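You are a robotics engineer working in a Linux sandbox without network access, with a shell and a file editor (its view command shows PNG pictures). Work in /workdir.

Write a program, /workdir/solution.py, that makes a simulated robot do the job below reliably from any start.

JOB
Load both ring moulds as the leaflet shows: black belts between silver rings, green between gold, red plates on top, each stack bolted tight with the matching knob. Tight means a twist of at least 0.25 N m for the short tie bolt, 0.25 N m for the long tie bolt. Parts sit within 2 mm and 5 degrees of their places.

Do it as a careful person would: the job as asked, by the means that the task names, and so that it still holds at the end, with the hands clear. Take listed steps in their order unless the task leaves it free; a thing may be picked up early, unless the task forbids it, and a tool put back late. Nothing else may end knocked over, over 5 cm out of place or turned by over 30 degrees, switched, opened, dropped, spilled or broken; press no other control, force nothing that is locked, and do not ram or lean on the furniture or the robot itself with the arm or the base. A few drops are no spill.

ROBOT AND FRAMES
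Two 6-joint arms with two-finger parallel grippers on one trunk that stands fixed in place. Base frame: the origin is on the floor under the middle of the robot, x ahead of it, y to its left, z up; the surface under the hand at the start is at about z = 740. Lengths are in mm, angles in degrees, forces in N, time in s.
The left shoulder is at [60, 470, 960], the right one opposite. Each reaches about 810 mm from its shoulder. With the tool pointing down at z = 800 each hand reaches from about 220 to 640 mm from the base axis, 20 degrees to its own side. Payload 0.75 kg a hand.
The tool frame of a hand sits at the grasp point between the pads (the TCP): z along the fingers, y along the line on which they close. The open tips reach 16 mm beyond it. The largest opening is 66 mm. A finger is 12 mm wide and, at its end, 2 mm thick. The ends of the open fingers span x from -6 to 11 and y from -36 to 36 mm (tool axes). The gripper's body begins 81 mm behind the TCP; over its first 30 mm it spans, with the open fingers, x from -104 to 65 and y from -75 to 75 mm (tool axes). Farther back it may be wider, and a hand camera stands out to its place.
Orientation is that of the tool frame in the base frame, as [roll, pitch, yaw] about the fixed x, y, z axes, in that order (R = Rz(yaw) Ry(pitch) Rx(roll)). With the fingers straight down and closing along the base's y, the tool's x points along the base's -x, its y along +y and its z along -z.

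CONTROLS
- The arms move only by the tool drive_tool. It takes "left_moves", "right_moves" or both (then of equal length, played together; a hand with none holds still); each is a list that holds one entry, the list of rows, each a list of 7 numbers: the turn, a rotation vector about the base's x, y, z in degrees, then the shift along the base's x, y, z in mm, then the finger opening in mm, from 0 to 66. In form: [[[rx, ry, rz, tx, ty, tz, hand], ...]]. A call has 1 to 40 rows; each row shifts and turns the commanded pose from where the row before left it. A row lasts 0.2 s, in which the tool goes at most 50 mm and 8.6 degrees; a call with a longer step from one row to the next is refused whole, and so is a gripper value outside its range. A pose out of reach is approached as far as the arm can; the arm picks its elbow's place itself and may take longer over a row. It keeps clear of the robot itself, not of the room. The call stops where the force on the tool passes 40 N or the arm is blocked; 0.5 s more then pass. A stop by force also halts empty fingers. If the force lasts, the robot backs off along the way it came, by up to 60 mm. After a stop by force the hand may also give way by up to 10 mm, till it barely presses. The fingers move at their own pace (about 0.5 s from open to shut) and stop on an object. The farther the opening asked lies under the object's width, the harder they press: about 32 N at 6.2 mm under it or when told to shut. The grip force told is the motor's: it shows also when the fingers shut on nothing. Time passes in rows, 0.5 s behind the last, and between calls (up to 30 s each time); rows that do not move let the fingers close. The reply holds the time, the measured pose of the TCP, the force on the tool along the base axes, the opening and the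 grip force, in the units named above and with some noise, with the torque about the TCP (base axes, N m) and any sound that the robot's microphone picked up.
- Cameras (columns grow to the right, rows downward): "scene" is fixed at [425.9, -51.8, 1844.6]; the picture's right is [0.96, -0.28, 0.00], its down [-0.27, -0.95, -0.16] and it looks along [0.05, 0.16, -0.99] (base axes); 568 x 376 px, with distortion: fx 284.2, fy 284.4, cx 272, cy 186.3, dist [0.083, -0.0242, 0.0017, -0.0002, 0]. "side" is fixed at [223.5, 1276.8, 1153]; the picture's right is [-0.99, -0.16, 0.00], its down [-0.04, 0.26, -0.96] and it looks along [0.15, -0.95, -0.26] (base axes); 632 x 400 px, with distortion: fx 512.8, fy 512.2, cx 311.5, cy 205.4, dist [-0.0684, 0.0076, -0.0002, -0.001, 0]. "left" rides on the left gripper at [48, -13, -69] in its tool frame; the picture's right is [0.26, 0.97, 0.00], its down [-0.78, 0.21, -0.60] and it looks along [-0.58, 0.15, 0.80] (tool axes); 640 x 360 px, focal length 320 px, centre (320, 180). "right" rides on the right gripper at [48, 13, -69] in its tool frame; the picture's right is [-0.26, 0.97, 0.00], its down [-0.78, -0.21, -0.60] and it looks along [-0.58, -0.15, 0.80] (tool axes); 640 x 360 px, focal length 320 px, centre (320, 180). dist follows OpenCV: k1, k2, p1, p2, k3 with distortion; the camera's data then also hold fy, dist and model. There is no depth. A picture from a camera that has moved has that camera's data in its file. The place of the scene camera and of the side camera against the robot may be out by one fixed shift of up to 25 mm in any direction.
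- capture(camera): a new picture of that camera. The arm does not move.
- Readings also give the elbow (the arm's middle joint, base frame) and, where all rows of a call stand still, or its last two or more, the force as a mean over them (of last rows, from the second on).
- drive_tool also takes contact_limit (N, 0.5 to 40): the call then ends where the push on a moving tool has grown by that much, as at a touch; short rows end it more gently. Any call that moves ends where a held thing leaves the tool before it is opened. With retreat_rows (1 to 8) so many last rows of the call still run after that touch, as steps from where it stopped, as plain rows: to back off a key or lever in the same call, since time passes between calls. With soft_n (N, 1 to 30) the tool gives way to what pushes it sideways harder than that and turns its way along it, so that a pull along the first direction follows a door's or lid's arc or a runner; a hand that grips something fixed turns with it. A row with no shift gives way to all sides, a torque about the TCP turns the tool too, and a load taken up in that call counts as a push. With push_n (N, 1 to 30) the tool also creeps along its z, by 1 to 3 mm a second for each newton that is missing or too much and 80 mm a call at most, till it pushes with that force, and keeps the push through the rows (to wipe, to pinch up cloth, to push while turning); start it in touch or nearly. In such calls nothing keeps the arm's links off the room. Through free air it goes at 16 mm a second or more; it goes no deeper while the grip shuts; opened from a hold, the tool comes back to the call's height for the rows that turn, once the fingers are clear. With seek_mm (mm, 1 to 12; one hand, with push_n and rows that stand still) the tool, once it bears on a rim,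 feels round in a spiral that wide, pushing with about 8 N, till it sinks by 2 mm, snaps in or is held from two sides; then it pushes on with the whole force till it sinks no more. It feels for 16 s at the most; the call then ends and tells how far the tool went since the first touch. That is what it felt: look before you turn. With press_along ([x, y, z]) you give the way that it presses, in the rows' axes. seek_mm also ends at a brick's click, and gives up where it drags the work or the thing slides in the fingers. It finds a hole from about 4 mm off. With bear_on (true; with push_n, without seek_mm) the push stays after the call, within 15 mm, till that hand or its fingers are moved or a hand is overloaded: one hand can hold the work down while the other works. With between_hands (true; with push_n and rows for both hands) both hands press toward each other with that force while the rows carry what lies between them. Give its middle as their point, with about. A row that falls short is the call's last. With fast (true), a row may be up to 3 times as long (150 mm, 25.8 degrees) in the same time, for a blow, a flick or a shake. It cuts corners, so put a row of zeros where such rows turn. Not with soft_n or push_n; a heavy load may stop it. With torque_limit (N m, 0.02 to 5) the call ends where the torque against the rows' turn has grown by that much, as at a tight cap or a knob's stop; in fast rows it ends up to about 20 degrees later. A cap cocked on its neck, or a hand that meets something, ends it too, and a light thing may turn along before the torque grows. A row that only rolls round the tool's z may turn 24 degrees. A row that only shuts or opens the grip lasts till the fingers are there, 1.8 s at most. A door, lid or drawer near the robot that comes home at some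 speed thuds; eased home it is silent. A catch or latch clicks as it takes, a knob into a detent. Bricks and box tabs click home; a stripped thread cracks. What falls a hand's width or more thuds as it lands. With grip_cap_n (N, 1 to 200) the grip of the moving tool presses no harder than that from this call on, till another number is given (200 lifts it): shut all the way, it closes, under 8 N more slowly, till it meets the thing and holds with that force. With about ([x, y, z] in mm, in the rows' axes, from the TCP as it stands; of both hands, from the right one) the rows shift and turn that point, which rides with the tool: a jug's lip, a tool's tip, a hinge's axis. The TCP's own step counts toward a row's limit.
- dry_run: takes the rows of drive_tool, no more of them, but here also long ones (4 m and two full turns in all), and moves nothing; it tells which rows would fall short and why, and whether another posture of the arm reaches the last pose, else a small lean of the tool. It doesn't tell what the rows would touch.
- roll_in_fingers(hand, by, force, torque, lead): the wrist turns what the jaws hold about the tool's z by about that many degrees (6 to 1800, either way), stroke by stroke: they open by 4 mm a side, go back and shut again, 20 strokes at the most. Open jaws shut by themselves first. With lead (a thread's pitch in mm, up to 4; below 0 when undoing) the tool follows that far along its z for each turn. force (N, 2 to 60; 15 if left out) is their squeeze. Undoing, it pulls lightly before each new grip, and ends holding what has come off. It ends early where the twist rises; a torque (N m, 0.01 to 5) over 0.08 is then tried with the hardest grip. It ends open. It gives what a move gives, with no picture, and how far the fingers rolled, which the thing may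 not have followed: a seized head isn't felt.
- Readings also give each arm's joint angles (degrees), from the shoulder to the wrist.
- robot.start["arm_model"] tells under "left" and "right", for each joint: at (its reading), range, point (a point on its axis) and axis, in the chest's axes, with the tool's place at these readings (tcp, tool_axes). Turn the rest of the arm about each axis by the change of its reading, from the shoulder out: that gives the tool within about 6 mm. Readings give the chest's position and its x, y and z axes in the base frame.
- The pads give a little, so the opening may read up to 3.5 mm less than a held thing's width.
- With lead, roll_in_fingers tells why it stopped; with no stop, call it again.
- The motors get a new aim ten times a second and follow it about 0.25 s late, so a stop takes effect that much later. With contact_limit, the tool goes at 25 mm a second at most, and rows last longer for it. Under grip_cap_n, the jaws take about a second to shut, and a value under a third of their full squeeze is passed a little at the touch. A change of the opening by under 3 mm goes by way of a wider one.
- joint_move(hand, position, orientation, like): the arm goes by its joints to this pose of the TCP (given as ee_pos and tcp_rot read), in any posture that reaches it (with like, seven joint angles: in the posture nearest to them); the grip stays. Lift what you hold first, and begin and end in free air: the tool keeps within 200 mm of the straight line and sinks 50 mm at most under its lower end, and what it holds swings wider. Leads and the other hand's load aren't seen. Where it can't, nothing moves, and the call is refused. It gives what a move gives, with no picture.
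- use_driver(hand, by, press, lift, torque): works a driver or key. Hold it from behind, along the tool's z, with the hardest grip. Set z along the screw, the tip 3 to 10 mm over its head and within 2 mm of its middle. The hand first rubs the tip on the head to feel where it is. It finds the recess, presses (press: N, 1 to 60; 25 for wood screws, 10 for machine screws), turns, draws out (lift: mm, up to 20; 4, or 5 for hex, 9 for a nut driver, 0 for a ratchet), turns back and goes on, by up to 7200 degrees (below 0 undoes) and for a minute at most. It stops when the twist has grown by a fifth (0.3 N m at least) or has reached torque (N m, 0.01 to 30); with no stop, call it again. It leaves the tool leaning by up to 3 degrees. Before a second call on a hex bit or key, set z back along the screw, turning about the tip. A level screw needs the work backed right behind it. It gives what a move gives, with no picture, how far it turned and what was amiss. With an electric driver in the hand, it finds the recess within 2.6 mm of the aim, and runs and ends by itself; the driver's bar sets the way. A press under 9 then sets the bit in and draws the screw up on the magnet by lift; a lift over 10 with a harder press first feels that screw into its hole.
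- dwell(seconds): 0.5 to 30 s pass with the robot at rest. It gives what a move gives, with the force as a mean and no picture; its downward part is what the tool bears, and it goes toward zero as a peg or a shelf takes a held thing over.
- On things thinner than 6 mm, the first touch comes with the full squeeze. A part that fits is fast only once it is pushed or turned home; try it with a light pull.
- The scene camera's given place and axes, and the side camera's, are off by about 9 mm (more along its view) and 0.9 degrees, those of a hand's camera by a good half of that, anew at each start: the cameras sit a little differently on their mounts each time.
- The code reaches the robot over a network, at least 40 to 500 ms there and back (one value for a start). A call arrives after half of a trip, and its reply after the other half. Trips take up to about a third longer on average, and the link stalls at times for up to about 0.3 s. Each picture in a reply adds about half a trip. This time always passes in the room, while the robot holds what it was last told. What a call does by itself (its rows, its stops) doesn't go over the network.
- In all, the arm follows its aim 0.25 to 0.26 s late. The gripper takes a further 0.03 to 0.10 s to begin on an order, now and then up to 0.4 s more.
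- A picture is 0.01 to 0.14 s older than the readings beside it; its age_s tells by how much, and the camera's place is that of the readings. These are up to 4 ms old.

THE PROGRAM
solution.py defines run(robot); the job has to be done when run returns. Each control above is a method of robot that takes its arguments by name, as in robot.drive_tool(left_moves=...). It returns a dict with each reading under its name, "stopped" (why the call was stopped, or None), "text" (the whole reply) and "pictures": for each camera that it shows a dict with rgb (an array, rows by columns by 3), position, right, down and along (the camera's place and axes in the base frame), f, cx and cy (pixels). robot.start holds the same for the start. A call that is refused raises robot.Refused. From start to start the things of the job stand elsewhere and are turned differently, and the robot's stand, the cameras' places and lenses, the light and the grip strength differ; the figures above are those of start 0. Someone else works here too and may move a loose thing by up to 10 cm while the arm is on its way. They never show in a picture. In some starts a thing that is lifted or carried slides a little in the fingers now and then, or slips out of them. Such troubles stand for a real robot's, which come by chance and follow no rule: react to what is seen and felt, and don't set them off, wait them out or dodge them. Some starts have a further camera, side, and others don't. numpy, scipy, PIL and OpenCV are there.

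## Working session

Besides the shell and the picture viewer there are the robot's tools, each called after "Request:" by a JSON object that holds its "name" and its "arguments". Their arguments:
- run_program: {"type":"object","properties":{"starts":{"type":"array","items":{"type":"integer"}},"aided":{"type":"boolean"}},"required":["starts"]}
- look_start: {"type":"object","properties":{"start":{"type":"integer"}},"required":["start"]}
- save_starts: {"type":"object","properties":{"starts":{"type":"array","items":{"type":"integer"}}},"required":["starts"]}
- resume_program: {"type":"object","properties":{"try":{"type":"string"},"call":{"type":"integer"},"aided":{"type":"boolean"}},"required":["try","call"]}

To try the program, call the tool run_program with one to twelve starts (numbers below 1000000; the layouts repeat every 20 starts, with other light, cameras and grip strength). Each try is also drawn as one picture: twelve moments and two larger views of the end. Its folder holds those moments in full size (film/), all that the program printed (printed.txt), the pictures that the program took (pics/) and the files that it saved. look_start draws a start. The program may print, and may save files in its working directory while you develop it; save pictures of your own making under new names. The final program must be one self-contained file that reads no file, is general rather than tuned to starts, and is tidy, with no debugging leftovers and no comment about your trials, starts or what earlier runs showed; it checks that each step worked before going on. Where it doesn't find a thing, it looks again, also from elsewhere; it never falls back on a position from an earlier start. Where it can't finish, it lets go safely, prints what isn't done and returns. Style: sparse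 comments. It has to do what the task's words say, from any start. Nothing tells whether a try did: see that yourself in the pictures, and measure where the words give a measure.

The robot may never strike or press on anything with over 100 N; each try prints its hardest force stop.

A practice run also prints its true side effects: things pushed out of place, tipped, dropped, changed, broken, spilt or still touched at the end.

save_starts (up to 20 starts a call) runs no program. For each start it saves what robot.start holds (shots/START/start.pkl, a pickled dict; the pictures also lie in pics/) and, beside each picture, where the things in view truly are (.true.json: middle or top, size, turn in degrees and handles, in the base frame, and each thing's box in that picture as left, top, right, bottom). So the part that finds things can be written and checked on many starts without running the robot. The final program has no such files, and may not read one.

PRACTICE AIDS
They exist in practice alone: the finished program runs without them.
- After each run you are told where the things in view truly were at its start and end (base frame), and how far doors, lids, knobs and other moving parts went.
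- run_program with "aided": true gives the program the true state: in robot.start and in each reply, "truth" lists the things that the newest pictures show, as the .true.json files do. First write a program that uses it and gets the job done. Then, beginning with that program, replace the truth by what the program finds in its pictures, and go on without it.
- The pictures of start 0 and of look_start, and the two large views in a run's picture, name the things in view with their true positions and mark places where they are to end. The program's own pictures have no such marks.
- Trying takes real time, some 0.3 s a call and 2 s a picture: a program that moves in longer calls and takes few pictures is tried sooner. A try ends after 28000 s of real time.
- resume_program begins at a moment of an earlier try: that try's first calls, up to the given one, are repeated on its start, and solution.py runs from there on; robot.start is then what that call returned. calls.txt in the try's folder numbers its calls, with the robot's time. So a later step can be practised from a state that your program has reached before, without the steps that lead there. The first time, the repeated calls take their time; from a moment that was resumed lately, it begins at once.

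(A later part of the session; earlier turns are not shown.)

Request:
{"name": "run_program", "arguments": {"starts": [212,213,214,215,216,217,218,219,220,221,222,223]}}

```text
start 212: the program ran to its end; ended at 1909 s after 1034 calls; force stops 0; side effects: none; picture: runs/032_start212/film.png
truly, at the start (base frame, mm): narrow raw belt middle [337.0, 355.0, 744.0], turned 118.0 degrees; narrow mould ring middle [322.0, -184.0, 749.0], turned -81.0 degrees; narrow raw belt middle [534.0, -223.0, 744.0], turned -62.0 degrees; narrow mould ring middle [445.0, -246.0, 749.0], turned -97.0 degrees; narrow raw belt middle [369.0, 124.0, 744.0], turned -76.0 degrees; narrow mould ring middle [589.0, -103.0, 749.0], turned -86.0 degrees; narrow raw belt middle [462.0, 172.0, 744.0], turned -93.0 degrees; closing plate middle [442.0, 262.0, 749.0], turned -79.0 degrees; wide raw belt middle [566.0, 159.0, 746.0], turned -87.0 degrees; wide mould ring middle [453.0, -388.0, 752.0], turned -102.0 degrees; wide raw belt middle [468.0, 388.0, 746.0], turned -122.0 degrees; wide mould ring middle [347.0, -268.0, 752.0], turned -87.0 degrees; wide raw belt middle [322.0, -363.0, 746.0], turned -98.0 degrees; wide mould ring middle [338.0, -74.0, 752.0], turned -110.0 degrees; wide raw belt middle [603.0, 276.0, 746.0], turned -97.0 degrees; closing plate middle [330.0, 262.0, 749.0], turned -84.0 degrees
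truly, at the end (base frame, mm): narrow raw belt middle [490.0, 55.0, 766.0], turned 102.0 degrees; narrow mould ring middle [490.0, 54.0, 778.0], turned -62.0 degrees; narrow raw belt middle [490.0, 54.0, 804.0], turned -14.0 degrees; narrow mould ring middle [490.0, 54.0, 790.0], turned -60.0 degrees; narrow raw belt middle [490.0, 54.0, 779.0], turned -62.0 degrees; narrow mould ring middle [490.0, 54.0, 803.0], turned -51.0 degrees; narrow raw belt middle [490.0, 54.0, 791.0], turned -93.0 degrees; closing plate middle [490.0, -55.0, 835.0], turned -115.0 degrees; wide raw belt middle [491.0, -54.0, 804.0], turned -125.0 degrees; wide mould ring middle [491.0, -54.0, 821.0], turned -69.0 degrees; wide raw belt middle [490.0, -54.0, 786.0], turned -175.0 degrees; wide mould ring middle [490.0, -54.0, 803.0], turned -77.0 degrees; wide raw belt middle [490.0, -55.0, 769.0], turned -79.0 degrees; wide mould ring middle [490.0, -55.0, 785.0], turned -122.0 degrees; wide raw belt middle [491.0, -55.0, 821.0], turned -150.0 degrees; closing plate middle [490.0, 54.0, 815.0], turned -88.0 degrees
Setback with the green belt: stopped in row 8 (right hand): the held thing left the tool; the commanded pose is now the measured one
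Both moulds are loaded and bolted.

start 213: the program ran to its end; ended at 1735 s after 1045 calls; force stops 0; side effects: none; picture: runs/032_start213/film.png
truly, at the start (base frame, mm): narrow raw belt middle [343.0, 416.0, 744.0], turned -27.0 degrees; narrow mould ring middle [365.0, -113.0, 749.0], turned -84.0 degrees; narrow raw belt middle [541.0, -271.0, 744.0], turned -108.0 degrees; narrow mould ring middle [433.0, -313.0, 749.0], turned -83.0 degrees; narrow raw belt middle [342.0, 160.0, 744.0], turned -97.0 degrees; narrow mould ring middle [597.0, -160.0, 749.0], turned -83.0 degrees; narrow raw belt middle [453.0, 154.0, 744.0], turned -83.0 degrees; closing plate middle [436.0, 259.0, 749.0], turned -87.0 degrees; wide raw belt middle [623.0, 195.0, 746.0], turned -38.0 degrees; wide mould ring middle [468.0, -408.0, 752.0], turned -123.0 degrees; wide raw belt middle [461.0, 390.0, 746.0], turned -85.0 degrees; wide mould ring middle [314.0, -260.0, 752.0], turned -75.0 degrees; wide raw belt middle [341.0, -367.0, 746.0], turned -78.0 degrees; wide mould ring middle [445.0, -182.0, 752.0], turned -90.0 degrees; wide raw belt middle [530.0, 264.0, 746.0], turned -93.0 degrees; closing plate middle [353.0, 292.0, 749.0], turned -77.0 degrees
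truly, at the end (base frame, mm): narrow raw belt middle [490.0, 55.0, 766.0], turned -51.0 degrees; narrow mould ring middle [490.0, 55.0, 778.0], turned -66.0 degrees; narrow raw belt middle [490.0, 56.0, 804.0], turned -53.0 degrees; narrow mould ring middle [490.0, 55.0, 790.0], turned -40.0 degrees; narrow raw belt middle [490.0, 55.0, 779.0], turned -84.0 degrees; narrow mould ring middle [490.0, 56.0, 803.0], turned -40.0 degrees; narrow raw belt middle [490.0, 56.0, 791.0], turned -84.0 degrees; closing plate middle [490.0, -56.0, 835.0], turned -127.0 degrees; wide raw belt middle [490.0, -55.0, 821.0], turned -79.0 degrees; wide mould ring middle [490.0, -55.0, 820.0], turned -93.0 degrees; wide raw belt middle [490.0, -55.0, 786.0], turned -156.0 degrees; wide mould ring middle [490.0, -55.0, 785.0], turned -78.0 degrees; wide raw belt middle [490.0, -55.0, 769.0], turned -71.0 degrees; wide mould ring middle [490.0, -55.0, 803.0], turned -86.0 degrees; wide raw belt middle [490.0, -55.0, 804.0], turned -135.0 degrees; closing plate middle [490.0, 55.0, 815.0], turned -85.0 degrees
Setback with the green belt: the green belt is not where it was
Both moulds are loaded and bolted.

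start 214: the program ran to its end; ended at 1947 s after 1025 calls; force stops 0; side effects: none; picture: runs/032_start214/film.png
truly, at the start (base frame, mm): narrow raw belt middle [359.0, 380.0, 744.0], turned -63.0 degrees; narrow mould ring middle [319.0, -160.0, 749.0], turned -104.0 degrees; narrow raw belt middle [646.0, -217.0, 744.0], turned -88.0 degrees; narrow mould ring middle [420.0, -273.0, 749.0], turned -133.0 degrees; narrow raw belt middle [350.0, 98.0, 744.0], turned -110.0 degrees; narrow mould ring middle [537.0, -169.0, 749.0], turned -98.0 degrees; narrow raw belt middle [457.0, 167.0, 744.0], turned -62.0 degrees; closing plate middle [440.0, 268.0, 749.0], turned -145.0 degrees; wide raw belt middle [549.0, 177.0, 746.0], turned -95.0 degrees; wide mould ring middle [460.0, -418.0, 752.0], turned 160.0 degrees; wide raw belt middle [459.0, 385.0, 746.0], turned 79.0 degrees; wide mould ring middle [325.0, -259.0, 752.0], turned -81.0 degrees; wide raw belt middle [316.0, -353.0, 746.0], turned -86.0 degrees; wide mould ring middle [452.0, -161.0, 752.0], turned -89.0 degrees; wide raw belt middle [542.0, 284.0, 746.0], turned -87.0 degrees; closing plate middle [327.0, 270.0, 749.0], turned -103.0 degrees
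truly, at the end (base frame, mm): narrow raw belt middle [490.0, 55.0, 779.0], turned -83.0 degrees; narrow mould ring middle [490.0, 55.0, 803.0], turned -85.0 degrees; narrow raw belt middle [490.0, 55.0, 804.0], turned -57.0 degrees; narrow mould ring middle [490.0, 55.0, 778.0], turned -95.0 degrees; narrow raw belt middle [490.0, 55.0, 766.0], turned -97.0 degrees; narrow mould ring middle [490.0, 55.0, 790.0], turned -64.0 degrees; narrow raw belt middle [490.0, 55.0, 791.0], turned -59.0 degrees; closing plate middle [491.0, -54.0, 835.0], turned 177.0 degrees; wide raw belt middle [491.0, -54.0, 821.0], turned -131.0 degrees; wide mould ring middle [491.0, -55.0, 821.0], turned -160.0 degrees; wide raw belt middle [490.0, -55.0, 786.0], turned 28.0 degrees; wide mould ring middle [490.0, -55.0, 785.0], turned -71.0 degrees; wide raw belt middle [490.0, -55.0, 769.0], turned -68.0 degrees; wide mould ring middle [491.0, -54.0, 803.0], turned -83.0 degrees; wide raw belt middle [491.0, -54.0, 804.0], turned -144.0 degrees; closing plate middle [490.0, 55.0, 815.0], turned -110.0 degrees
Setback with the silver ring: the left hand does not get at the silver ring
Both moulds are loaded and bolted.

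start 215: the program ran to its end; ended at 1664 s after 992 calls; force stops 0; side effects: none; picture: runs/032_start215/film.png
truly, at the start (base frame, mm): narrow raw belt middle [333.0, 295.0, 744.0], turned -92.0 degrees; narrow mould ring middle [414.0, -227.0, 749.0], turned -82.0 degrees; narrow raw belt middle [552.0, -234.0, 744.0], turned -67.0 degrees; narrow mould ring middle [462.0, -319.0, 749.0], turned 87.0 degrees; narrow raw belt middle [355.0, 83.0, 744.0], turned -101.0 degrees; narrow mould ring middle [601.0, -123.0, 749.0], turned -108.0 degrees; narrow raw belt middle [526.0, 142.0, 744.0], turned -14.0 degrees; closing plate middle [447.0, 218.0, 749.0], turned -90.0 degrees; wide raw belt middle [608.0, 73.0, 746.0], turned -93.0 degrees; wide mould ring middle [449.0, -435.0, 752.0], turned -109.0 degrees; wide raw belt middle [460.0, 338.0, 746.0], turned -95.0 degrees; wide mould ring middle [360.0, -315.0, 752.0], turned -110.0 degrees; wide raw belt middle [336.0, -403.0, 746.0], turned -104.0 degrees; wide mould ring middle [362.0, -142.0, 752.0], turned -84.0 degrees; wide raw belt middle [573.0, 226.0, 746.0], turned 98.0 degrees; closing plate middle [321.0, 212.0, 749.0], turned -80.0 degrees
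truly, at the end (base frame, mm): narrow raw belt middle [490.0, 5.0, 766.0], turned -103.0 degrees; narrow mould ring middle [490.0, 4.0, 778.0], turned -45.0 degrees; narrow raw belt middle [490.0, 5.0, 804.0], turned -29.0 degrees; narrow mould ring middle [490.0, 4.0, 790.0], turned 133.0 degrees; narrow raw belt middle [490.0, 4.0, 779.0], turned -92.0 degrees; narrow mould ring middle [490.0, 4.0, 803.0], turned -90.0 degrees; narrow raw belt middle [490.0, 4.0, 791.0], turned -24.0 degrees; closing plate middle [490.0, -105.0, 835.0], turned -127.0 degrees; wide raw belt middle [490.0, -105.0, 821.0], turned -130.0 degrees; wide mould ring middle [490.0, -105.0, 821.0], turned -72.0 degrees; wide raw belt middle [490.0, -105.0, 786.0], turned -149.0 degrees; wide mould ring middle [490.0, -105.0, 785.0], turned -92.0 degrees; wide raw belt middle [490.0, -105.0, 769.0], turned -73.0 degrees; wide mould ring middle [491.0, -105.0, 803.0], turned -89.0 degrees; wide raw belt middle [490.0, -105.0, 804.0], turned 51.0 degrees; closing plate middle [490.0, 5.0, 815.0], turned -80.0 degrees
Setback with the silver ring: the silver ring is not where it was
Both moulds are loaded and bolted.

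start 216: the program ran to its end; ended at 1862 s after 1039 calls; force stops 0; side effects: none; picture: runs/032_start216/film.png
truly, at the start (base frame, mm): narrow raw belt middle [408.0, 437.0, 744.0], turned -58.0 degrees; narrow mould ring middle [397.0, -20.0, 749.0], turned -64.0 degrees; narrow raw belt middle [580.0, -241.0, 744.0], turned -92.0 degrees; narrow mould ring middle [489.0, -216.0, 749.0], turned -95.0 degrees; narrow raw belt middle [365.0, 173.0, 744.0], turned -124.0 degrees; narrow mould ring middle [594.0, -129.0, 749.0], turned -96.0 degrees; narrow raw belt middle [498.0, 212.0, 744.0], turned -87.0 degrees; closing plate middle [502.0, 300.0, 749.0], turned -87.0 degrees; wide raw belt middle [592.0, 217.0, 746.0], turned -78.0 degrees; wide mould ring middle [494.0, -317.0, 752.0], turned -81.0 degrees; wide raw belt middle [499.0, 415.0, 746.0], turned -112.0 degrees; wide mould ring middle [370.0, -226.0, 752.0], turned -77.0 degrees; wide raw belt middle [393.0, -339.0, 746.0], turned -89.0 degrees; wide mould ring middle [502.0, -122.0, 752.0], turned -178.0 degrees; wide raw belt middle [666.0, 311.0, 746.0], turned -63.0 degrees; closing plate middle [408.0, 322.0, 749.0], turned -116.0 degrees
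truly, at the end (base frame, mm): narrow raw belt middle [540.0, 104.0, 779.0], turned -84.0 degrees; narrow mould ring middle [540.0, 104.0, 778.0], turned -46.0 degrees; narrow raw belt middle [540.0, 105.0, 804.0], turned -32.0 degrees; narrow mould ring middle [541.0, 104.0, 790.0], turned -52.0 degrees; narrow raw belt middle [540.0, 105.0, 766.0], turned -112.0 degrees; narrow mould ring middle [540.0, 104.0, 803.0], turned -53.0 degrees; narrow raw belt middle [540.0, 104.0, 791.0], turned -85.0 degrees; closing plate middle [540.0, -4.0, 835.0], turned -131.0 degrees; wide raw belt middle [540.0, -4.0, 804.0], turned -111.0 degrees; wide mould ring middle [540.0, -4.0, 803.0], turned -55.0 degrees; wide raw belt middle [540.0, -5.0, 786.0], turned -161.0 degrees; wide mould ring middle [540.0, -5.0, 785.0], turned -73.0 degrees; wide raw belt middle [540.0, -5.0, 769.0], turned -72.0 degrees; wide mould ring middle [540.0, -4.0, 821.0], turned -171.0 degrees; wide raw belt middle [540.0, -4.0, 821.0], turned -117.0 degrees; closing plate middle [540.0, 105.0, 815.0], turned -132.0 degrees
Both moulds are loaded and bolted.

start 217: the program ran to its end; ended at 1845 s after 1057 calls; force stops 0; side effects: none; picture: runs/032_start217/film.png
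truly, at the start (base frame, mm): narrow raw belt middle [495.0, 385.0, 744.0], turned -64.0 degrees; narrow mould ring middle [408.0, -100.0, 749.0], turned -56.0 degrees; narrow raw belt middle [721.0, -291.0, 744.0], turned -119.0 degrees; narrow mould ring middle [504.0, -317.0, 749.0], turned -82.0 degrees; narrow raw belt middle [395.0, 84.0, 744.0], turned -68.0 degrees; narrow mould ring middle [597.0, -208.0, 749.0], turned -89.0 degrees; narrow raw belt middle [485.0, 119.0, 744.0], turned -94.0 degrees; closing plate middle [487.0, 211.0, 749.0], turned -89.0 degrees; wide raw belt middle [587.0, 127.0, 746.0], turned -72.0 degrees; wide mould ring middle [504.0, -405.0, 752.0], turned -111.0 degrees; wide raw belt middle [482.0, 295.0, 746.0], turned -106.0 degrees; wide mould ring middle [403.0, -325.0, 752.0], turned -115.0 degrees; wide raw belt middle [409.0, -454.0, 746.0], turned 43.0 degrees; wide mould ring middle [484.0, -228.0, 752.0], turned -89.0 degrees; wide raw belt middle [601.0, 229.0, 746.0], turned -45.0 degrees; closing plate middle [405.0, 200.0, 749.0], turned -88.0 degrees
truly, at the end (base frame, mm): narrow raw belt middle [540.0, 4.0, 791.0], turned -95.0 degrees; narrow mould ring middle [540.0, 5.0, 778.0], turned -42.0 degrees; narrow raw belt middle [540.0, 4.0, 804.0], turned -67.0 degrees; narrow mould ring middle [540.0, 4.0, 790.0], turned -39.0 degrees; narrow raw belt middle [540.0, 5.0, 766.0], turned -59.0 degrees; narrow mould ring middle [540.0, 4.0, 803.0], turned -52.0 degrees; narrow raw belt middle [540.0, 4.0, 779.0], turned -96.0 degrees; closing plate middle [541.0, -105.0, 835.0], turned -132.0 degrees; wide raw belt middle [541.0, -105.0, 804.0], turned -105.0 degrees; wide mould ring middle [541.0, -105.0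, 821.0], turned -85.0 degrees; wide raw belt middle [541.0, -105.0, 786.0], turned -159.0 degrees; wide mould ring middle [540.0, -105.0, 785.0], turned -103.0 degrees; wide raw belt middle [540.0, -105.0, 769.0], turned 70.0 degrees; wide mould ring middle [541.0, -105.0, 803.0], turned -84.0 degrees; wide raw belt middle [541.0, -105.0, 821.0], turned -102.0 degrees; closing plate middle [540.0, 5.0, 815.0], turned -98.0 degrees
Setback with the red plate: the red plate is not where it was
Setback with the long tie bolt: stopped in row 9 (right hand): the held thing left the tool; the commanded pose is now the measured one
Both moulds are loaded and bolted.

start 218: the program ran to its end; ended at 1734 s after 1018 calls; force stops 0; side effects: none; picture: runs/032_start218/film.png
truly, at the start (base frame, mm): narrow raw belt middle [431.0, 432.0, 744.0], turned -4.0 degrees; narrow mould ring middle [387.0, -111.0, 749.0], turned -115.0 degrees; narrow raw belt middle [581.0, -190.0, 744.0], turned -109.0 degrees; narrow mould ring middle [492.0, -189.0, 749.0], turned -83.0 degrees; narrow raw belt middle [397.0, 194.0, 744.0], turned -86.0 degrees; narrow mould ring middle [600.0, -101.0, 749.0], turned -78.0 degrees; narrow raw belt middle [497.0, 205.0, 744.0], turned -84.0 degrees; closing plate middle [498.0, 306.0, 749.0], turned -96.0 degrees; wide raw belt middle [585.0, 207.0, 746.0], turned -103.0 degrees; wide mould ring middle [497.0, -325.0, 752.0], turned 146.0 degrees; wide raw belt middle [514.0, 422.0, 746.0], turned -80.0 degrees; wide mould ring middle [388.0, -208.0, 752.0], turned -91.0 degrees; wide raw belt middle [395.0, -287.0, 746.0], turned -82.0 degrees; wide mould ring middle [502.0, -106.0, 752.0], turned -91.0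 degrees; wide raw belt middle [576.0, 320.0, 746.0], turned -93.0 degrees; closing plate middle [364.0, 330.0, 749.0], turned -83.0 degrees
truly, at the end (base frame, mm): narrow raw belt middle [540.0, 105.0, 779.0], turned -34.0 degrees; narrow mould ring middle [540.0, 105.0, 778.0], turned -91.0 degrees; narrow raw belt middle [540.0, 106.0, 804.0], turned -55.0 degrees; narrow mould ring middle [540.0, 105.0, 790.0], turned -44.0 degrees; narrow raw belt middle [540.0, 105.0, 766.0], turned -82.0 degrees; narrow mould ring middle [540.0, 105.0, 803.0], turned -48.0 degrees; narrow raw belt middle [540.0, 105.0, 791.0], turned -87.0 degrees; closing plate middle [540.0, -5.0, 835.0], turned -140.0 degrees; wide raw belt middle [540.0, -5.0, 822.0], turned -142.0 degrees; wide mould ring middle [539.0, -5.0, 803.0], turned 174.0 degrees; wide raw belt middle [539.0, -5.0, 786.0], turned -140.0 degrees; wide mould ring middle [540.0, -5.0, 785.0], turned -84.0 degrees; wide raw belt middle [540.0, -5.0, 769.0], turned -79.0 degrees; wide mould ring middle [540.0, -5.0, 821.0], turned -88.0 degrees; wide raw belt middle [539.0, -5.0, 804.0], turned -143.0 degrees; closing plate middle [540.0, 106.0, 815.0], turned -99.0 degrees
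Setback with the green belt: the green belt is not where it was
Setback with the silver ring: stopped in row 16 (right hand): the held thing left the tool; the commanded pose is now the measured one
Setback with the gold ring: stopped in row 9 (right hand): the held thing left the tool; the commanded pose is now the measured one
Both moulds are loaded and bolted.

start 219: the program ran to its end; ended at 2304 s after 1055 calls; force stops 0; side effects: none; picture: runs/032_start219/film.png
truly, at the start (base frame, mm): narrow raw belt middle [449.0, 336.0, 744.0], turned -64.0 degrees; narrow mould ring middle [558.0, -235.0, 749.0], turned -97.0 degrees; narrow raw belt middle [718.0, -276.0, 744.0], turned -106.0 degrees; narrow mould ring middle [552.0, -358.0, 749.0], turned -178.0 degrees; narrow raw belt middle [415.0, 115.0, 744.0], turned -100.0 degrees; narrow mould ring middle [692.0, -187.0, 749.0], turned -106.0 degrees; narrow raw belt middle [505.0, 122.0, 744.0], turned -100.0 degrees; closing plate middle [530.0, 217.0, 749.0], turned -94.0 degrees; wide raw belt middle [660.0, 137.0, 746.0], turned -93.0 degrees; wide mould ring middle [543.0, -453.0, 752.0], turned -109.0 degrees; wide raw belt middle [564.0, 340.0, 746.0], turned 113.0 degrees; wide mould ring middle [455.0, -306.0, 752.0], turned -82.0 degrees; wide raw belt middle [447.0, -426.0, 746.0], turned -65.0 degrees; wide mould ring middle [465.0, -138.0, 752.0], turned -154.0 degrees; wide raw belt middle [652.0, 220.0, 746.0], turned -110.0 degrees; closing plate middle [423.0, 213.0, 749.0], turned -60.0 degrees
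truly, at the end (base frame, mm): narrow raw belt middle [590.0, 4.0, 779.0], turned -88.0 degrees; narrow mould ring middle [591.0, 4.0, 790.0], turned -60.0 degrees; narrow raw belt middle [590.0, 4.0, 804.0], turned -60.0 degrees; narrow mould ring middle [590.0, 5.0, 778.0], turned -125.0 degrees; narrow raw belt middle [590.0, 5.0, 766.0], turned -96.0 degrees; narrow mould ring middle [590.0, 4.0, 803.0], turned -70.0 degrees; narrow raw belt middle [590.0, 4.0, 791.0], turned -104.0 degrees; closing plate middle [590.0, -105.0, 835.0], turned -138.0 degrees; wide raw belt middle [590.0, -104.0, 822.0], turned -158.0 degrees; wide mould ring middle [590.0, -104.0, 821.0], turned -73.0 degrees; wide raw belt middle [590.0, -105.0, 786.0], turned 54.0 degrees; wide mould ring middle [590.0, -105.0, 785.0], turned -67.0 degrees; wide raw belt middle [590.0, -105.0, 769.0], turned -36.0 degrees; wide mould ring middle [590.0, -105.0, 803.0], turned -156.0 degrees; wide raw belt middle [590.0, -105.0, 804.0], turned 177.0 degrees; closing plate middle [590.0, 4.0, 815.0], turned -69.0 degrees
Both moulds are loaded and bolted.

start 220: the program ran to its end; ended at 1903 s after 1075 calls; force stops 0; side effects: none; picture: runs/032_start220/film.png
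truly, at the start (base frame, mm): narrow raw belt middle [371.0, 432.0, 744.0], turned -168.0 degrees; narrow mould ring middle [372.0, -79.0, 749.0], turned -73.0 degrees; narrow raw belt middle [673.0, -211.0, 744.0], turned -69.0 degrees; narrow mould ring middle [509.0, -253.0, 749.0], turned -96.0 degrees; narrow raw belt middle [389.0, 242.0, 744.0], turned -64.0 degrees; narrow mould ring middle [604.0, -126.0, 749.0], turned -89.0 degrees; narrow raw belt middle [396.0, 141.0, 744.0], turned -94.0 degrees; closing plate middle [493.0, 315.0, 749.0], turned -106.0 degrees; wide raw belt middle [576.0, 205.0, 746.0], turned -96.0 degrees; wide mould ring middle [520.0, -349.0, 752.0], turned -69.0 degrees; wide raw belt middle [503.0, 433.0, 746.0], turned -84.0 degrees; wide mould ring middle [376.0, -223.0, 752.0], turned -91.0 degrees; wide raw belt middle [417.0, -326.0, 746.0], turned -72.0 degrees; wide mould ring middle [503.0, -122.0, 752.0], turned -118.0 degrees; wide raw belt middle [584.0, 294.0, 746.0], turned -93.0 degrees; closing plate middle [386.0, 336.0, 749.0], turned -64.0 degrees
truly, at the end (base frame, mm): narrow raw belt middle [540.0, 105.0, 766.0], turned 161.0 degrees; narrow mould ring middle [540.0, 105.0, 778.0], turned -52.0 degrees; narrow raw belt middle [540.0, 105.0, 804.0], turned -4.0 degrees; narrow mould ring middle [540.0, 105.0, 790.0], turned -51.0 degrees; narrow raw belt middle [540.0, 105.0, 779.0], turned -66.0 degrees; narrow mould ring middle [540.0, 105.0, 803.0], turned -48.0 degrees; narrow raw belt middle [540.0, 105.0, 791.0], turned -84.0 degrees; closing plate middle [540.0, -5.0, 835.0], turned -150.0 degrees; wide raw belt middle [541.0, -4.0, 804.0], turned -130.0 degrees; wide mould ring middle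 [541.0, -5.0, 821.0], turned -39.0 degrees; wide raw belt middle [540.0, -5.0, 786.0], turned -136.0 degrees; wide mould ring middle [540.0, -5.0, 785.0], turned -86.0 degrees; wide raw belt middle [540.0, -5.0, 769.0], turned -59.0 degrees; wide mould ring middle [541.0, -4.0, 803.0], turned -112.0 degrees; wide raw belt middle [541.0, -5.0, 821.0], turned -133.0 degrees; closing plate middle [540.0, 105.0, 815.0], turned -84.0 degrees
Setback with the red plate: the red plate is not where it was
Both moulds are loaded and bolted.

start 221: the program ran to its end; ended at 2040 s after 1058 calls; force stops 0; side effects: none; picture: runs/032_start221/film.png
truly, at the start (base frame, mm): narrow raw belt middle [367.0, 396.0, 744.0], turned -91.0 degrees; narrow mould ring middle [415.0, -79.0, 749.0], turned -119.0 degrees; narrow raw belt middle [616.0, -245.0, 744.0], turned -109.0 degrees; narrow mould ring middle [500.0, -274.0, 749.0], turned -76.0 degrees; narrow raw belt middle [433.0, 79.0, 744.0], turned -109.0 degrees; narrow mould ring middle [617.0, -153.0, 749.0], turned -113.0 degrees; narrow raw belt middle [458.0, 166.0, 744.0], turned 102.0 degrees; closing plate middle [499.0, 274.0, 749.0], turned -97.0 degrees; wide raw belt middle [576.0, 150.0, 746.0], turned 113.0 degrees; wide mould ring middle [495.0, -367.0, 752.0], turned -92.0 degrees; wide raw belt middle [500.0, 375.0, 746.0], turned -93.0 degrees; wide mould ring middle [380.0, -256.0, 752.0], turned -100.0 degrees; wide raw belt middle [406.0, -395.0, 746.0], turned -91.0 degrees; wide mould ring middle [494.0, -184.0, 752.0], turned -98.0 degrees; wide raw belt middle [596.0, 280.0, 746.0], turned -104.0 degrees; closing plate middle [375.0, 276.0, 749.0], turned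 -87.0 degrees
truly, at the end (base frame, mm): narrow raw belt middle [540.0, 55.0, 766.0], turned -107.0 degrees; narrow mould ring middle [540.0, 55.0, 778.0], turned -102.0 degrees; narrow raw belt middle [539.0, 55.0, 804.0], turned -44.0 degrees; narrow mould ring middle [539.0, 55.0, 790.0], turned -28.0 degrees; narrow raw belt middle [539.0, 55.0, 779.0], turned -100.0 degrees; narrow mould ring middle [539.0, 55.0, 803.0], turned -62.0 degrees; narrow raw belt middle [539.0, 55.0, 791.0], turned 103.0 degrees; closing plate middle [540.0, -55.0, 835.0], turned -147.0 degrees; wide raw belt middle [540.0, -55.0, 804.0], turned 62.0 degrees; wide mould ring middle [539.0, -55.0, 803.0], turned -66.0 degrees; wide raw belt middle [540.0, -55.0, 821.0], turned -98.0 degrees; wide mould ring middle [540.0, -55.0, 785.0], turned -94.0 degrees; wide raw belt middle [540.0, -55.0, 769.0], turned -69.0 degrees; wide mould ring middle [540.0, -55.0, 820.0], turned -93.0 degrees; wide raw belt middle [540.0, -55.0, 786.0], turned -164.0 degrees; closing plate middle [539.0, 55.0, 815.0], turned -93.0 degrees
Setback with the green belt: stopped in row 14 (left hand): the held thing left the tool; the commanded pose is now the measured one
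Setback with the green belt: the green belt is not where it was
Setback with the silver ring: stopped in row 4 (left hand): the held thing left the tool; the commanded pose is now the measured one
Both moulds are loaded and bolted.

start 222: the program ran to its end; ended at 1843 s after 1055 calls; force stops 0; side effects: none; picture: runs/032_start222/film.png
truly, at the start (base frame, mm): narrow raw belt middle [389.0, 383.0, 744.0], turned -120.0 degrees; narrow mould ring middle [375.0, -148.0, 749.0], turned -91.0 degrees; narrow raw belt middle [609.0, -273.0, 744.0], turned -77.0 degrees; narrow mould ring middle [485.0, -260.0, 749.0], turned -85.0 degrees; narrow raw belt middle [422.0, 73.0, 744.0], turned -87.0 degrees; narrow mould ring middle [590.0, -182.0, 749.0], turned -91.0 degrees; narrow raw belt middle [488.0, 190.0, 744.0], turned -104.0 degrees; closing plate middle [505.0, 277.0, 749.0], turned -105.0 degrees; wide raw belt middle [583.0, 161.0, 746.0], turned -81.0 degrees; wide mould ring middle [516.0, -351.0, 752.0], turned -83.0 degrees; wide raw belt middle [500.0, 384.0, 746.0], turned -100.0 degrees; wide mould ring middle [371.0, -269.0, 752.0], turned -87.0 degrees; wide raw belt middle [378.0, -378.0, 746.0], turned -116.0 degrees; wide mould ring middle [501.0, -165.0, 752.0], turned -86.0 degrees; wide raw belt middle [589.0, 286.0, 746.0], turned -90.0 degrees; closing plate middle [396.0, 255.0, 749.0], turned -96.0 degrees
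truly, at the end (base frame, mm): narrow raw belt middle [540.0, 55.0, 766.0], turned -145.0 degrees; narrow mould ring middle [540.0, 55.0, 778.0], turned -69.0 degrees; narrow raw belt middle [541.0, 55.0, 804.0], turned 2.0 degrees; narrow mould ring middle [541.0, 54.0, 790.0], turned -42.0 degrees; narrow raw belt middle [540.0, 54.0, 779.0], turned -78.0 degrees; narrow mould ring middle [541.0, 54.0, 803.0], turned -55.0 degrees; narrow raw belt middle [541.0, 54.0, 791.0], turned -108.0 degrees; closing plate middle [541.0, -55.0, 835.0], turned -149.0 degrees; wide raw belt middle [540.0, -55.0, 786.0], turned -118.0 degrees; wide mould ring middle [541.0, -55.0, 821.0], turned -52.0 degrees; wide raw belt middle [540.0, -55.0, 769.0], turned -158.0 degrees; wide mould ring middle [540.0, -55.0, 785.0], turned -73.0 degrees; wide raw belt middle [541.0, -55.0, 821.0], turned -90.0 degrees; wide mould ring middle [540.0, -55.0, 803.0], turned -80.0 degrees; wide raw belt middle [541.0, -55.0, 804.0], turned -152.0 degrees; closing plate middle [541.0, 55.0, 815.0], turned -107.0 degrees
Setback with the green belt: the fingers missed the green belt
Both moulds are loaded and bolted.

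start 223: the program ran to its end; ended at 1997 s after 1060 calls; force stops 0; side effects: none; picture: runs/032_start223/film.png
truly, at the start (base frame, mm): narrow raw belt middle [408.0, 318.0, 744.0], turned 93.0 degrees; narrow mould ring middle [360.0, -227.0, 749.0], turned -69.0 degrees; narrow raw belt middle [565.0, -365.0, 744.0], turned -118.0 degrees; narrow mould ring middle [471.0, -356.0, 749.0], turned 85.0 degrees; narrow raw belt middle [361.0, 61.0, 744.0], turned -80.0 degrees; narrow mould ring middle [603.0, -264.0, 749.0], turned 17.0 degrees; narrow raw belt middle [448.0, 56.0, 744.0], turned -76.0 degrees; closing plate middle [505.0, 178.0, 749.0], turned -94.0 degrees; wide raw belt middle [572.0, 82.0, 746.0], turned -92.0 degrees; wide mould ring middle [517.0, -490.0, 752.0], turned -75.0 degrees; wide raw belt middle [500.0, 270.0, 746.0], turned -61.0 degrees; wide mould ring middle [377.0, -356.0, 752.0], turned -91.0 degrees; wide raw belt middle [394.0, -471.0, 746.0], turned -116.0 degrees; wide mould ring middle [481.0, -263.0, 752.0], turned -91.0 degrees; wide raw belt middle [656.0, 182.0, 746.0], turned -88.0 degrees; closing plate middle [415.0, 155.0, 749.0], turned -100.0 degrees
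truly, at the end (base frame, mm): narrow raw belt middle [540.0, -45.0, 779.0], turned 65.0 degrees; narrow mould ring middle [540.0, -45.0, 778.0], turned -47.0 degrees; narrow raw belt middle [540.0, -45.0, 804.0], turned -74.0 degrees; narrow mould ring middle [540.0, -45.0, 790.0], turned 125.0 degrees; narrow raw belt middle [540.0, -45.0, 766.0], turned -74.0 degrees; narrow mould ring middle [540.0, -45.0, 803.0], turned 55.0 degrees; narrow raw belt middle [540.0, -45.0, 791.0], turned -79.0 degrees; closing plate middle [539.0, -155.0, 835.0], turned -137.0 degrees; wide raw belt middle [540.0, -155.0, 804.0], turned -128.0 degrees; wide mould ring middle [540.0, -155.0, 821.0], turned -38.0 degrees; wide raw belt middle [540.0, -155.0, 786.0], turned -109.0 degrees; wide mould ring middle [540.0, -155.0, 785.0], turned -77.0 degrees; wide raw belt middle [540.0, -155.0, 769.0], turned -80.0 degrees; wide mould ring middle [540.0, -155.0, 803.0], turned -84.0 degrees; wide raw belt middle [540.0, -155.0, 821.0], turned -140.0 degrees; closing plate middle [540.0, -45.0, 815.0], turned -109.0 degrees
Setback with the silver ring: stopped in row 13 (right hand): the held thing left the tool; the commanded pose is now the measured one
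Setback with the green belt: stopped in row 10 (right hand): the held thing left the tool; the commanded pose is now the measured one
Both moulds are loaded and bolted.
```

```bash
cd /workdir; cmp solution.py runs/032_start223/solution.py && echo same; grep -nE "open\(|pickle|truth|dbg|TAG" solution.py; cat runs/032_*/printed.txt | sed -E 's/.*(held thing left|not where it was|fingers missed|does not get at).*/\1/' | sort | uniq -c; python3 - <<'E'
import glob,cv2,numpy as np
ims=[]
for d in sorted(glob.glob('runs/032_*')):
    im=cv2.imread(sorted(glob.glob(d+'/film/*.png'))[-1]);f=im.astype(int)
    blue=(f[...,0]-f[...,2]>30)&(f[...,1]>120)
    near=cv2.blur(blue.astype(np.float32),(101,101))>0.4
    red=(f[...,2]-f[...,1]>55)&(abs(f[...,1]-f[...,0])<25)&near
    y,x=[int(np.mean(np.percentile(a,[20,80]))) for a in np.nonzero(red)]
    c=cv2.resize(im[y-55:y+55,x-55:x+55],(315,315),interpolation=cv2.INTER_CUBIC);cv2.putText(c,d[-3:],(4,18),0,.6,(0,0,0),2);ims.append(c)
cv2.imwrite('/tmp/ends.png',np.vstack([np.hstack(ims[i:i+4]) for i in (0,4,8)]))
E
```

```text
same
     12 Both moulds are loaded and bolted.
      1 does not get at
      1 fingers missed
      8 held thing left
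      6 not where it was
```

View /tmp/ends.png

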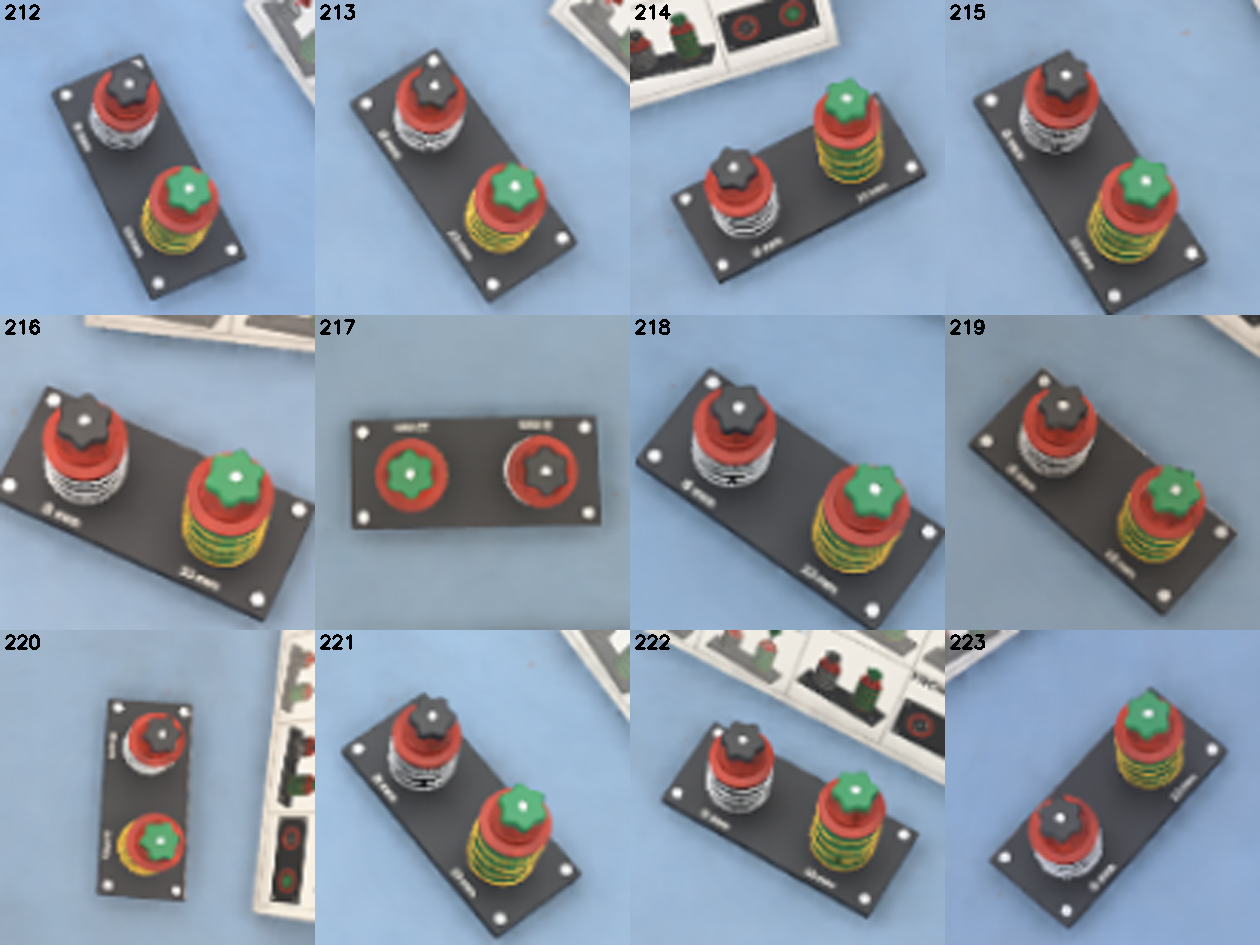

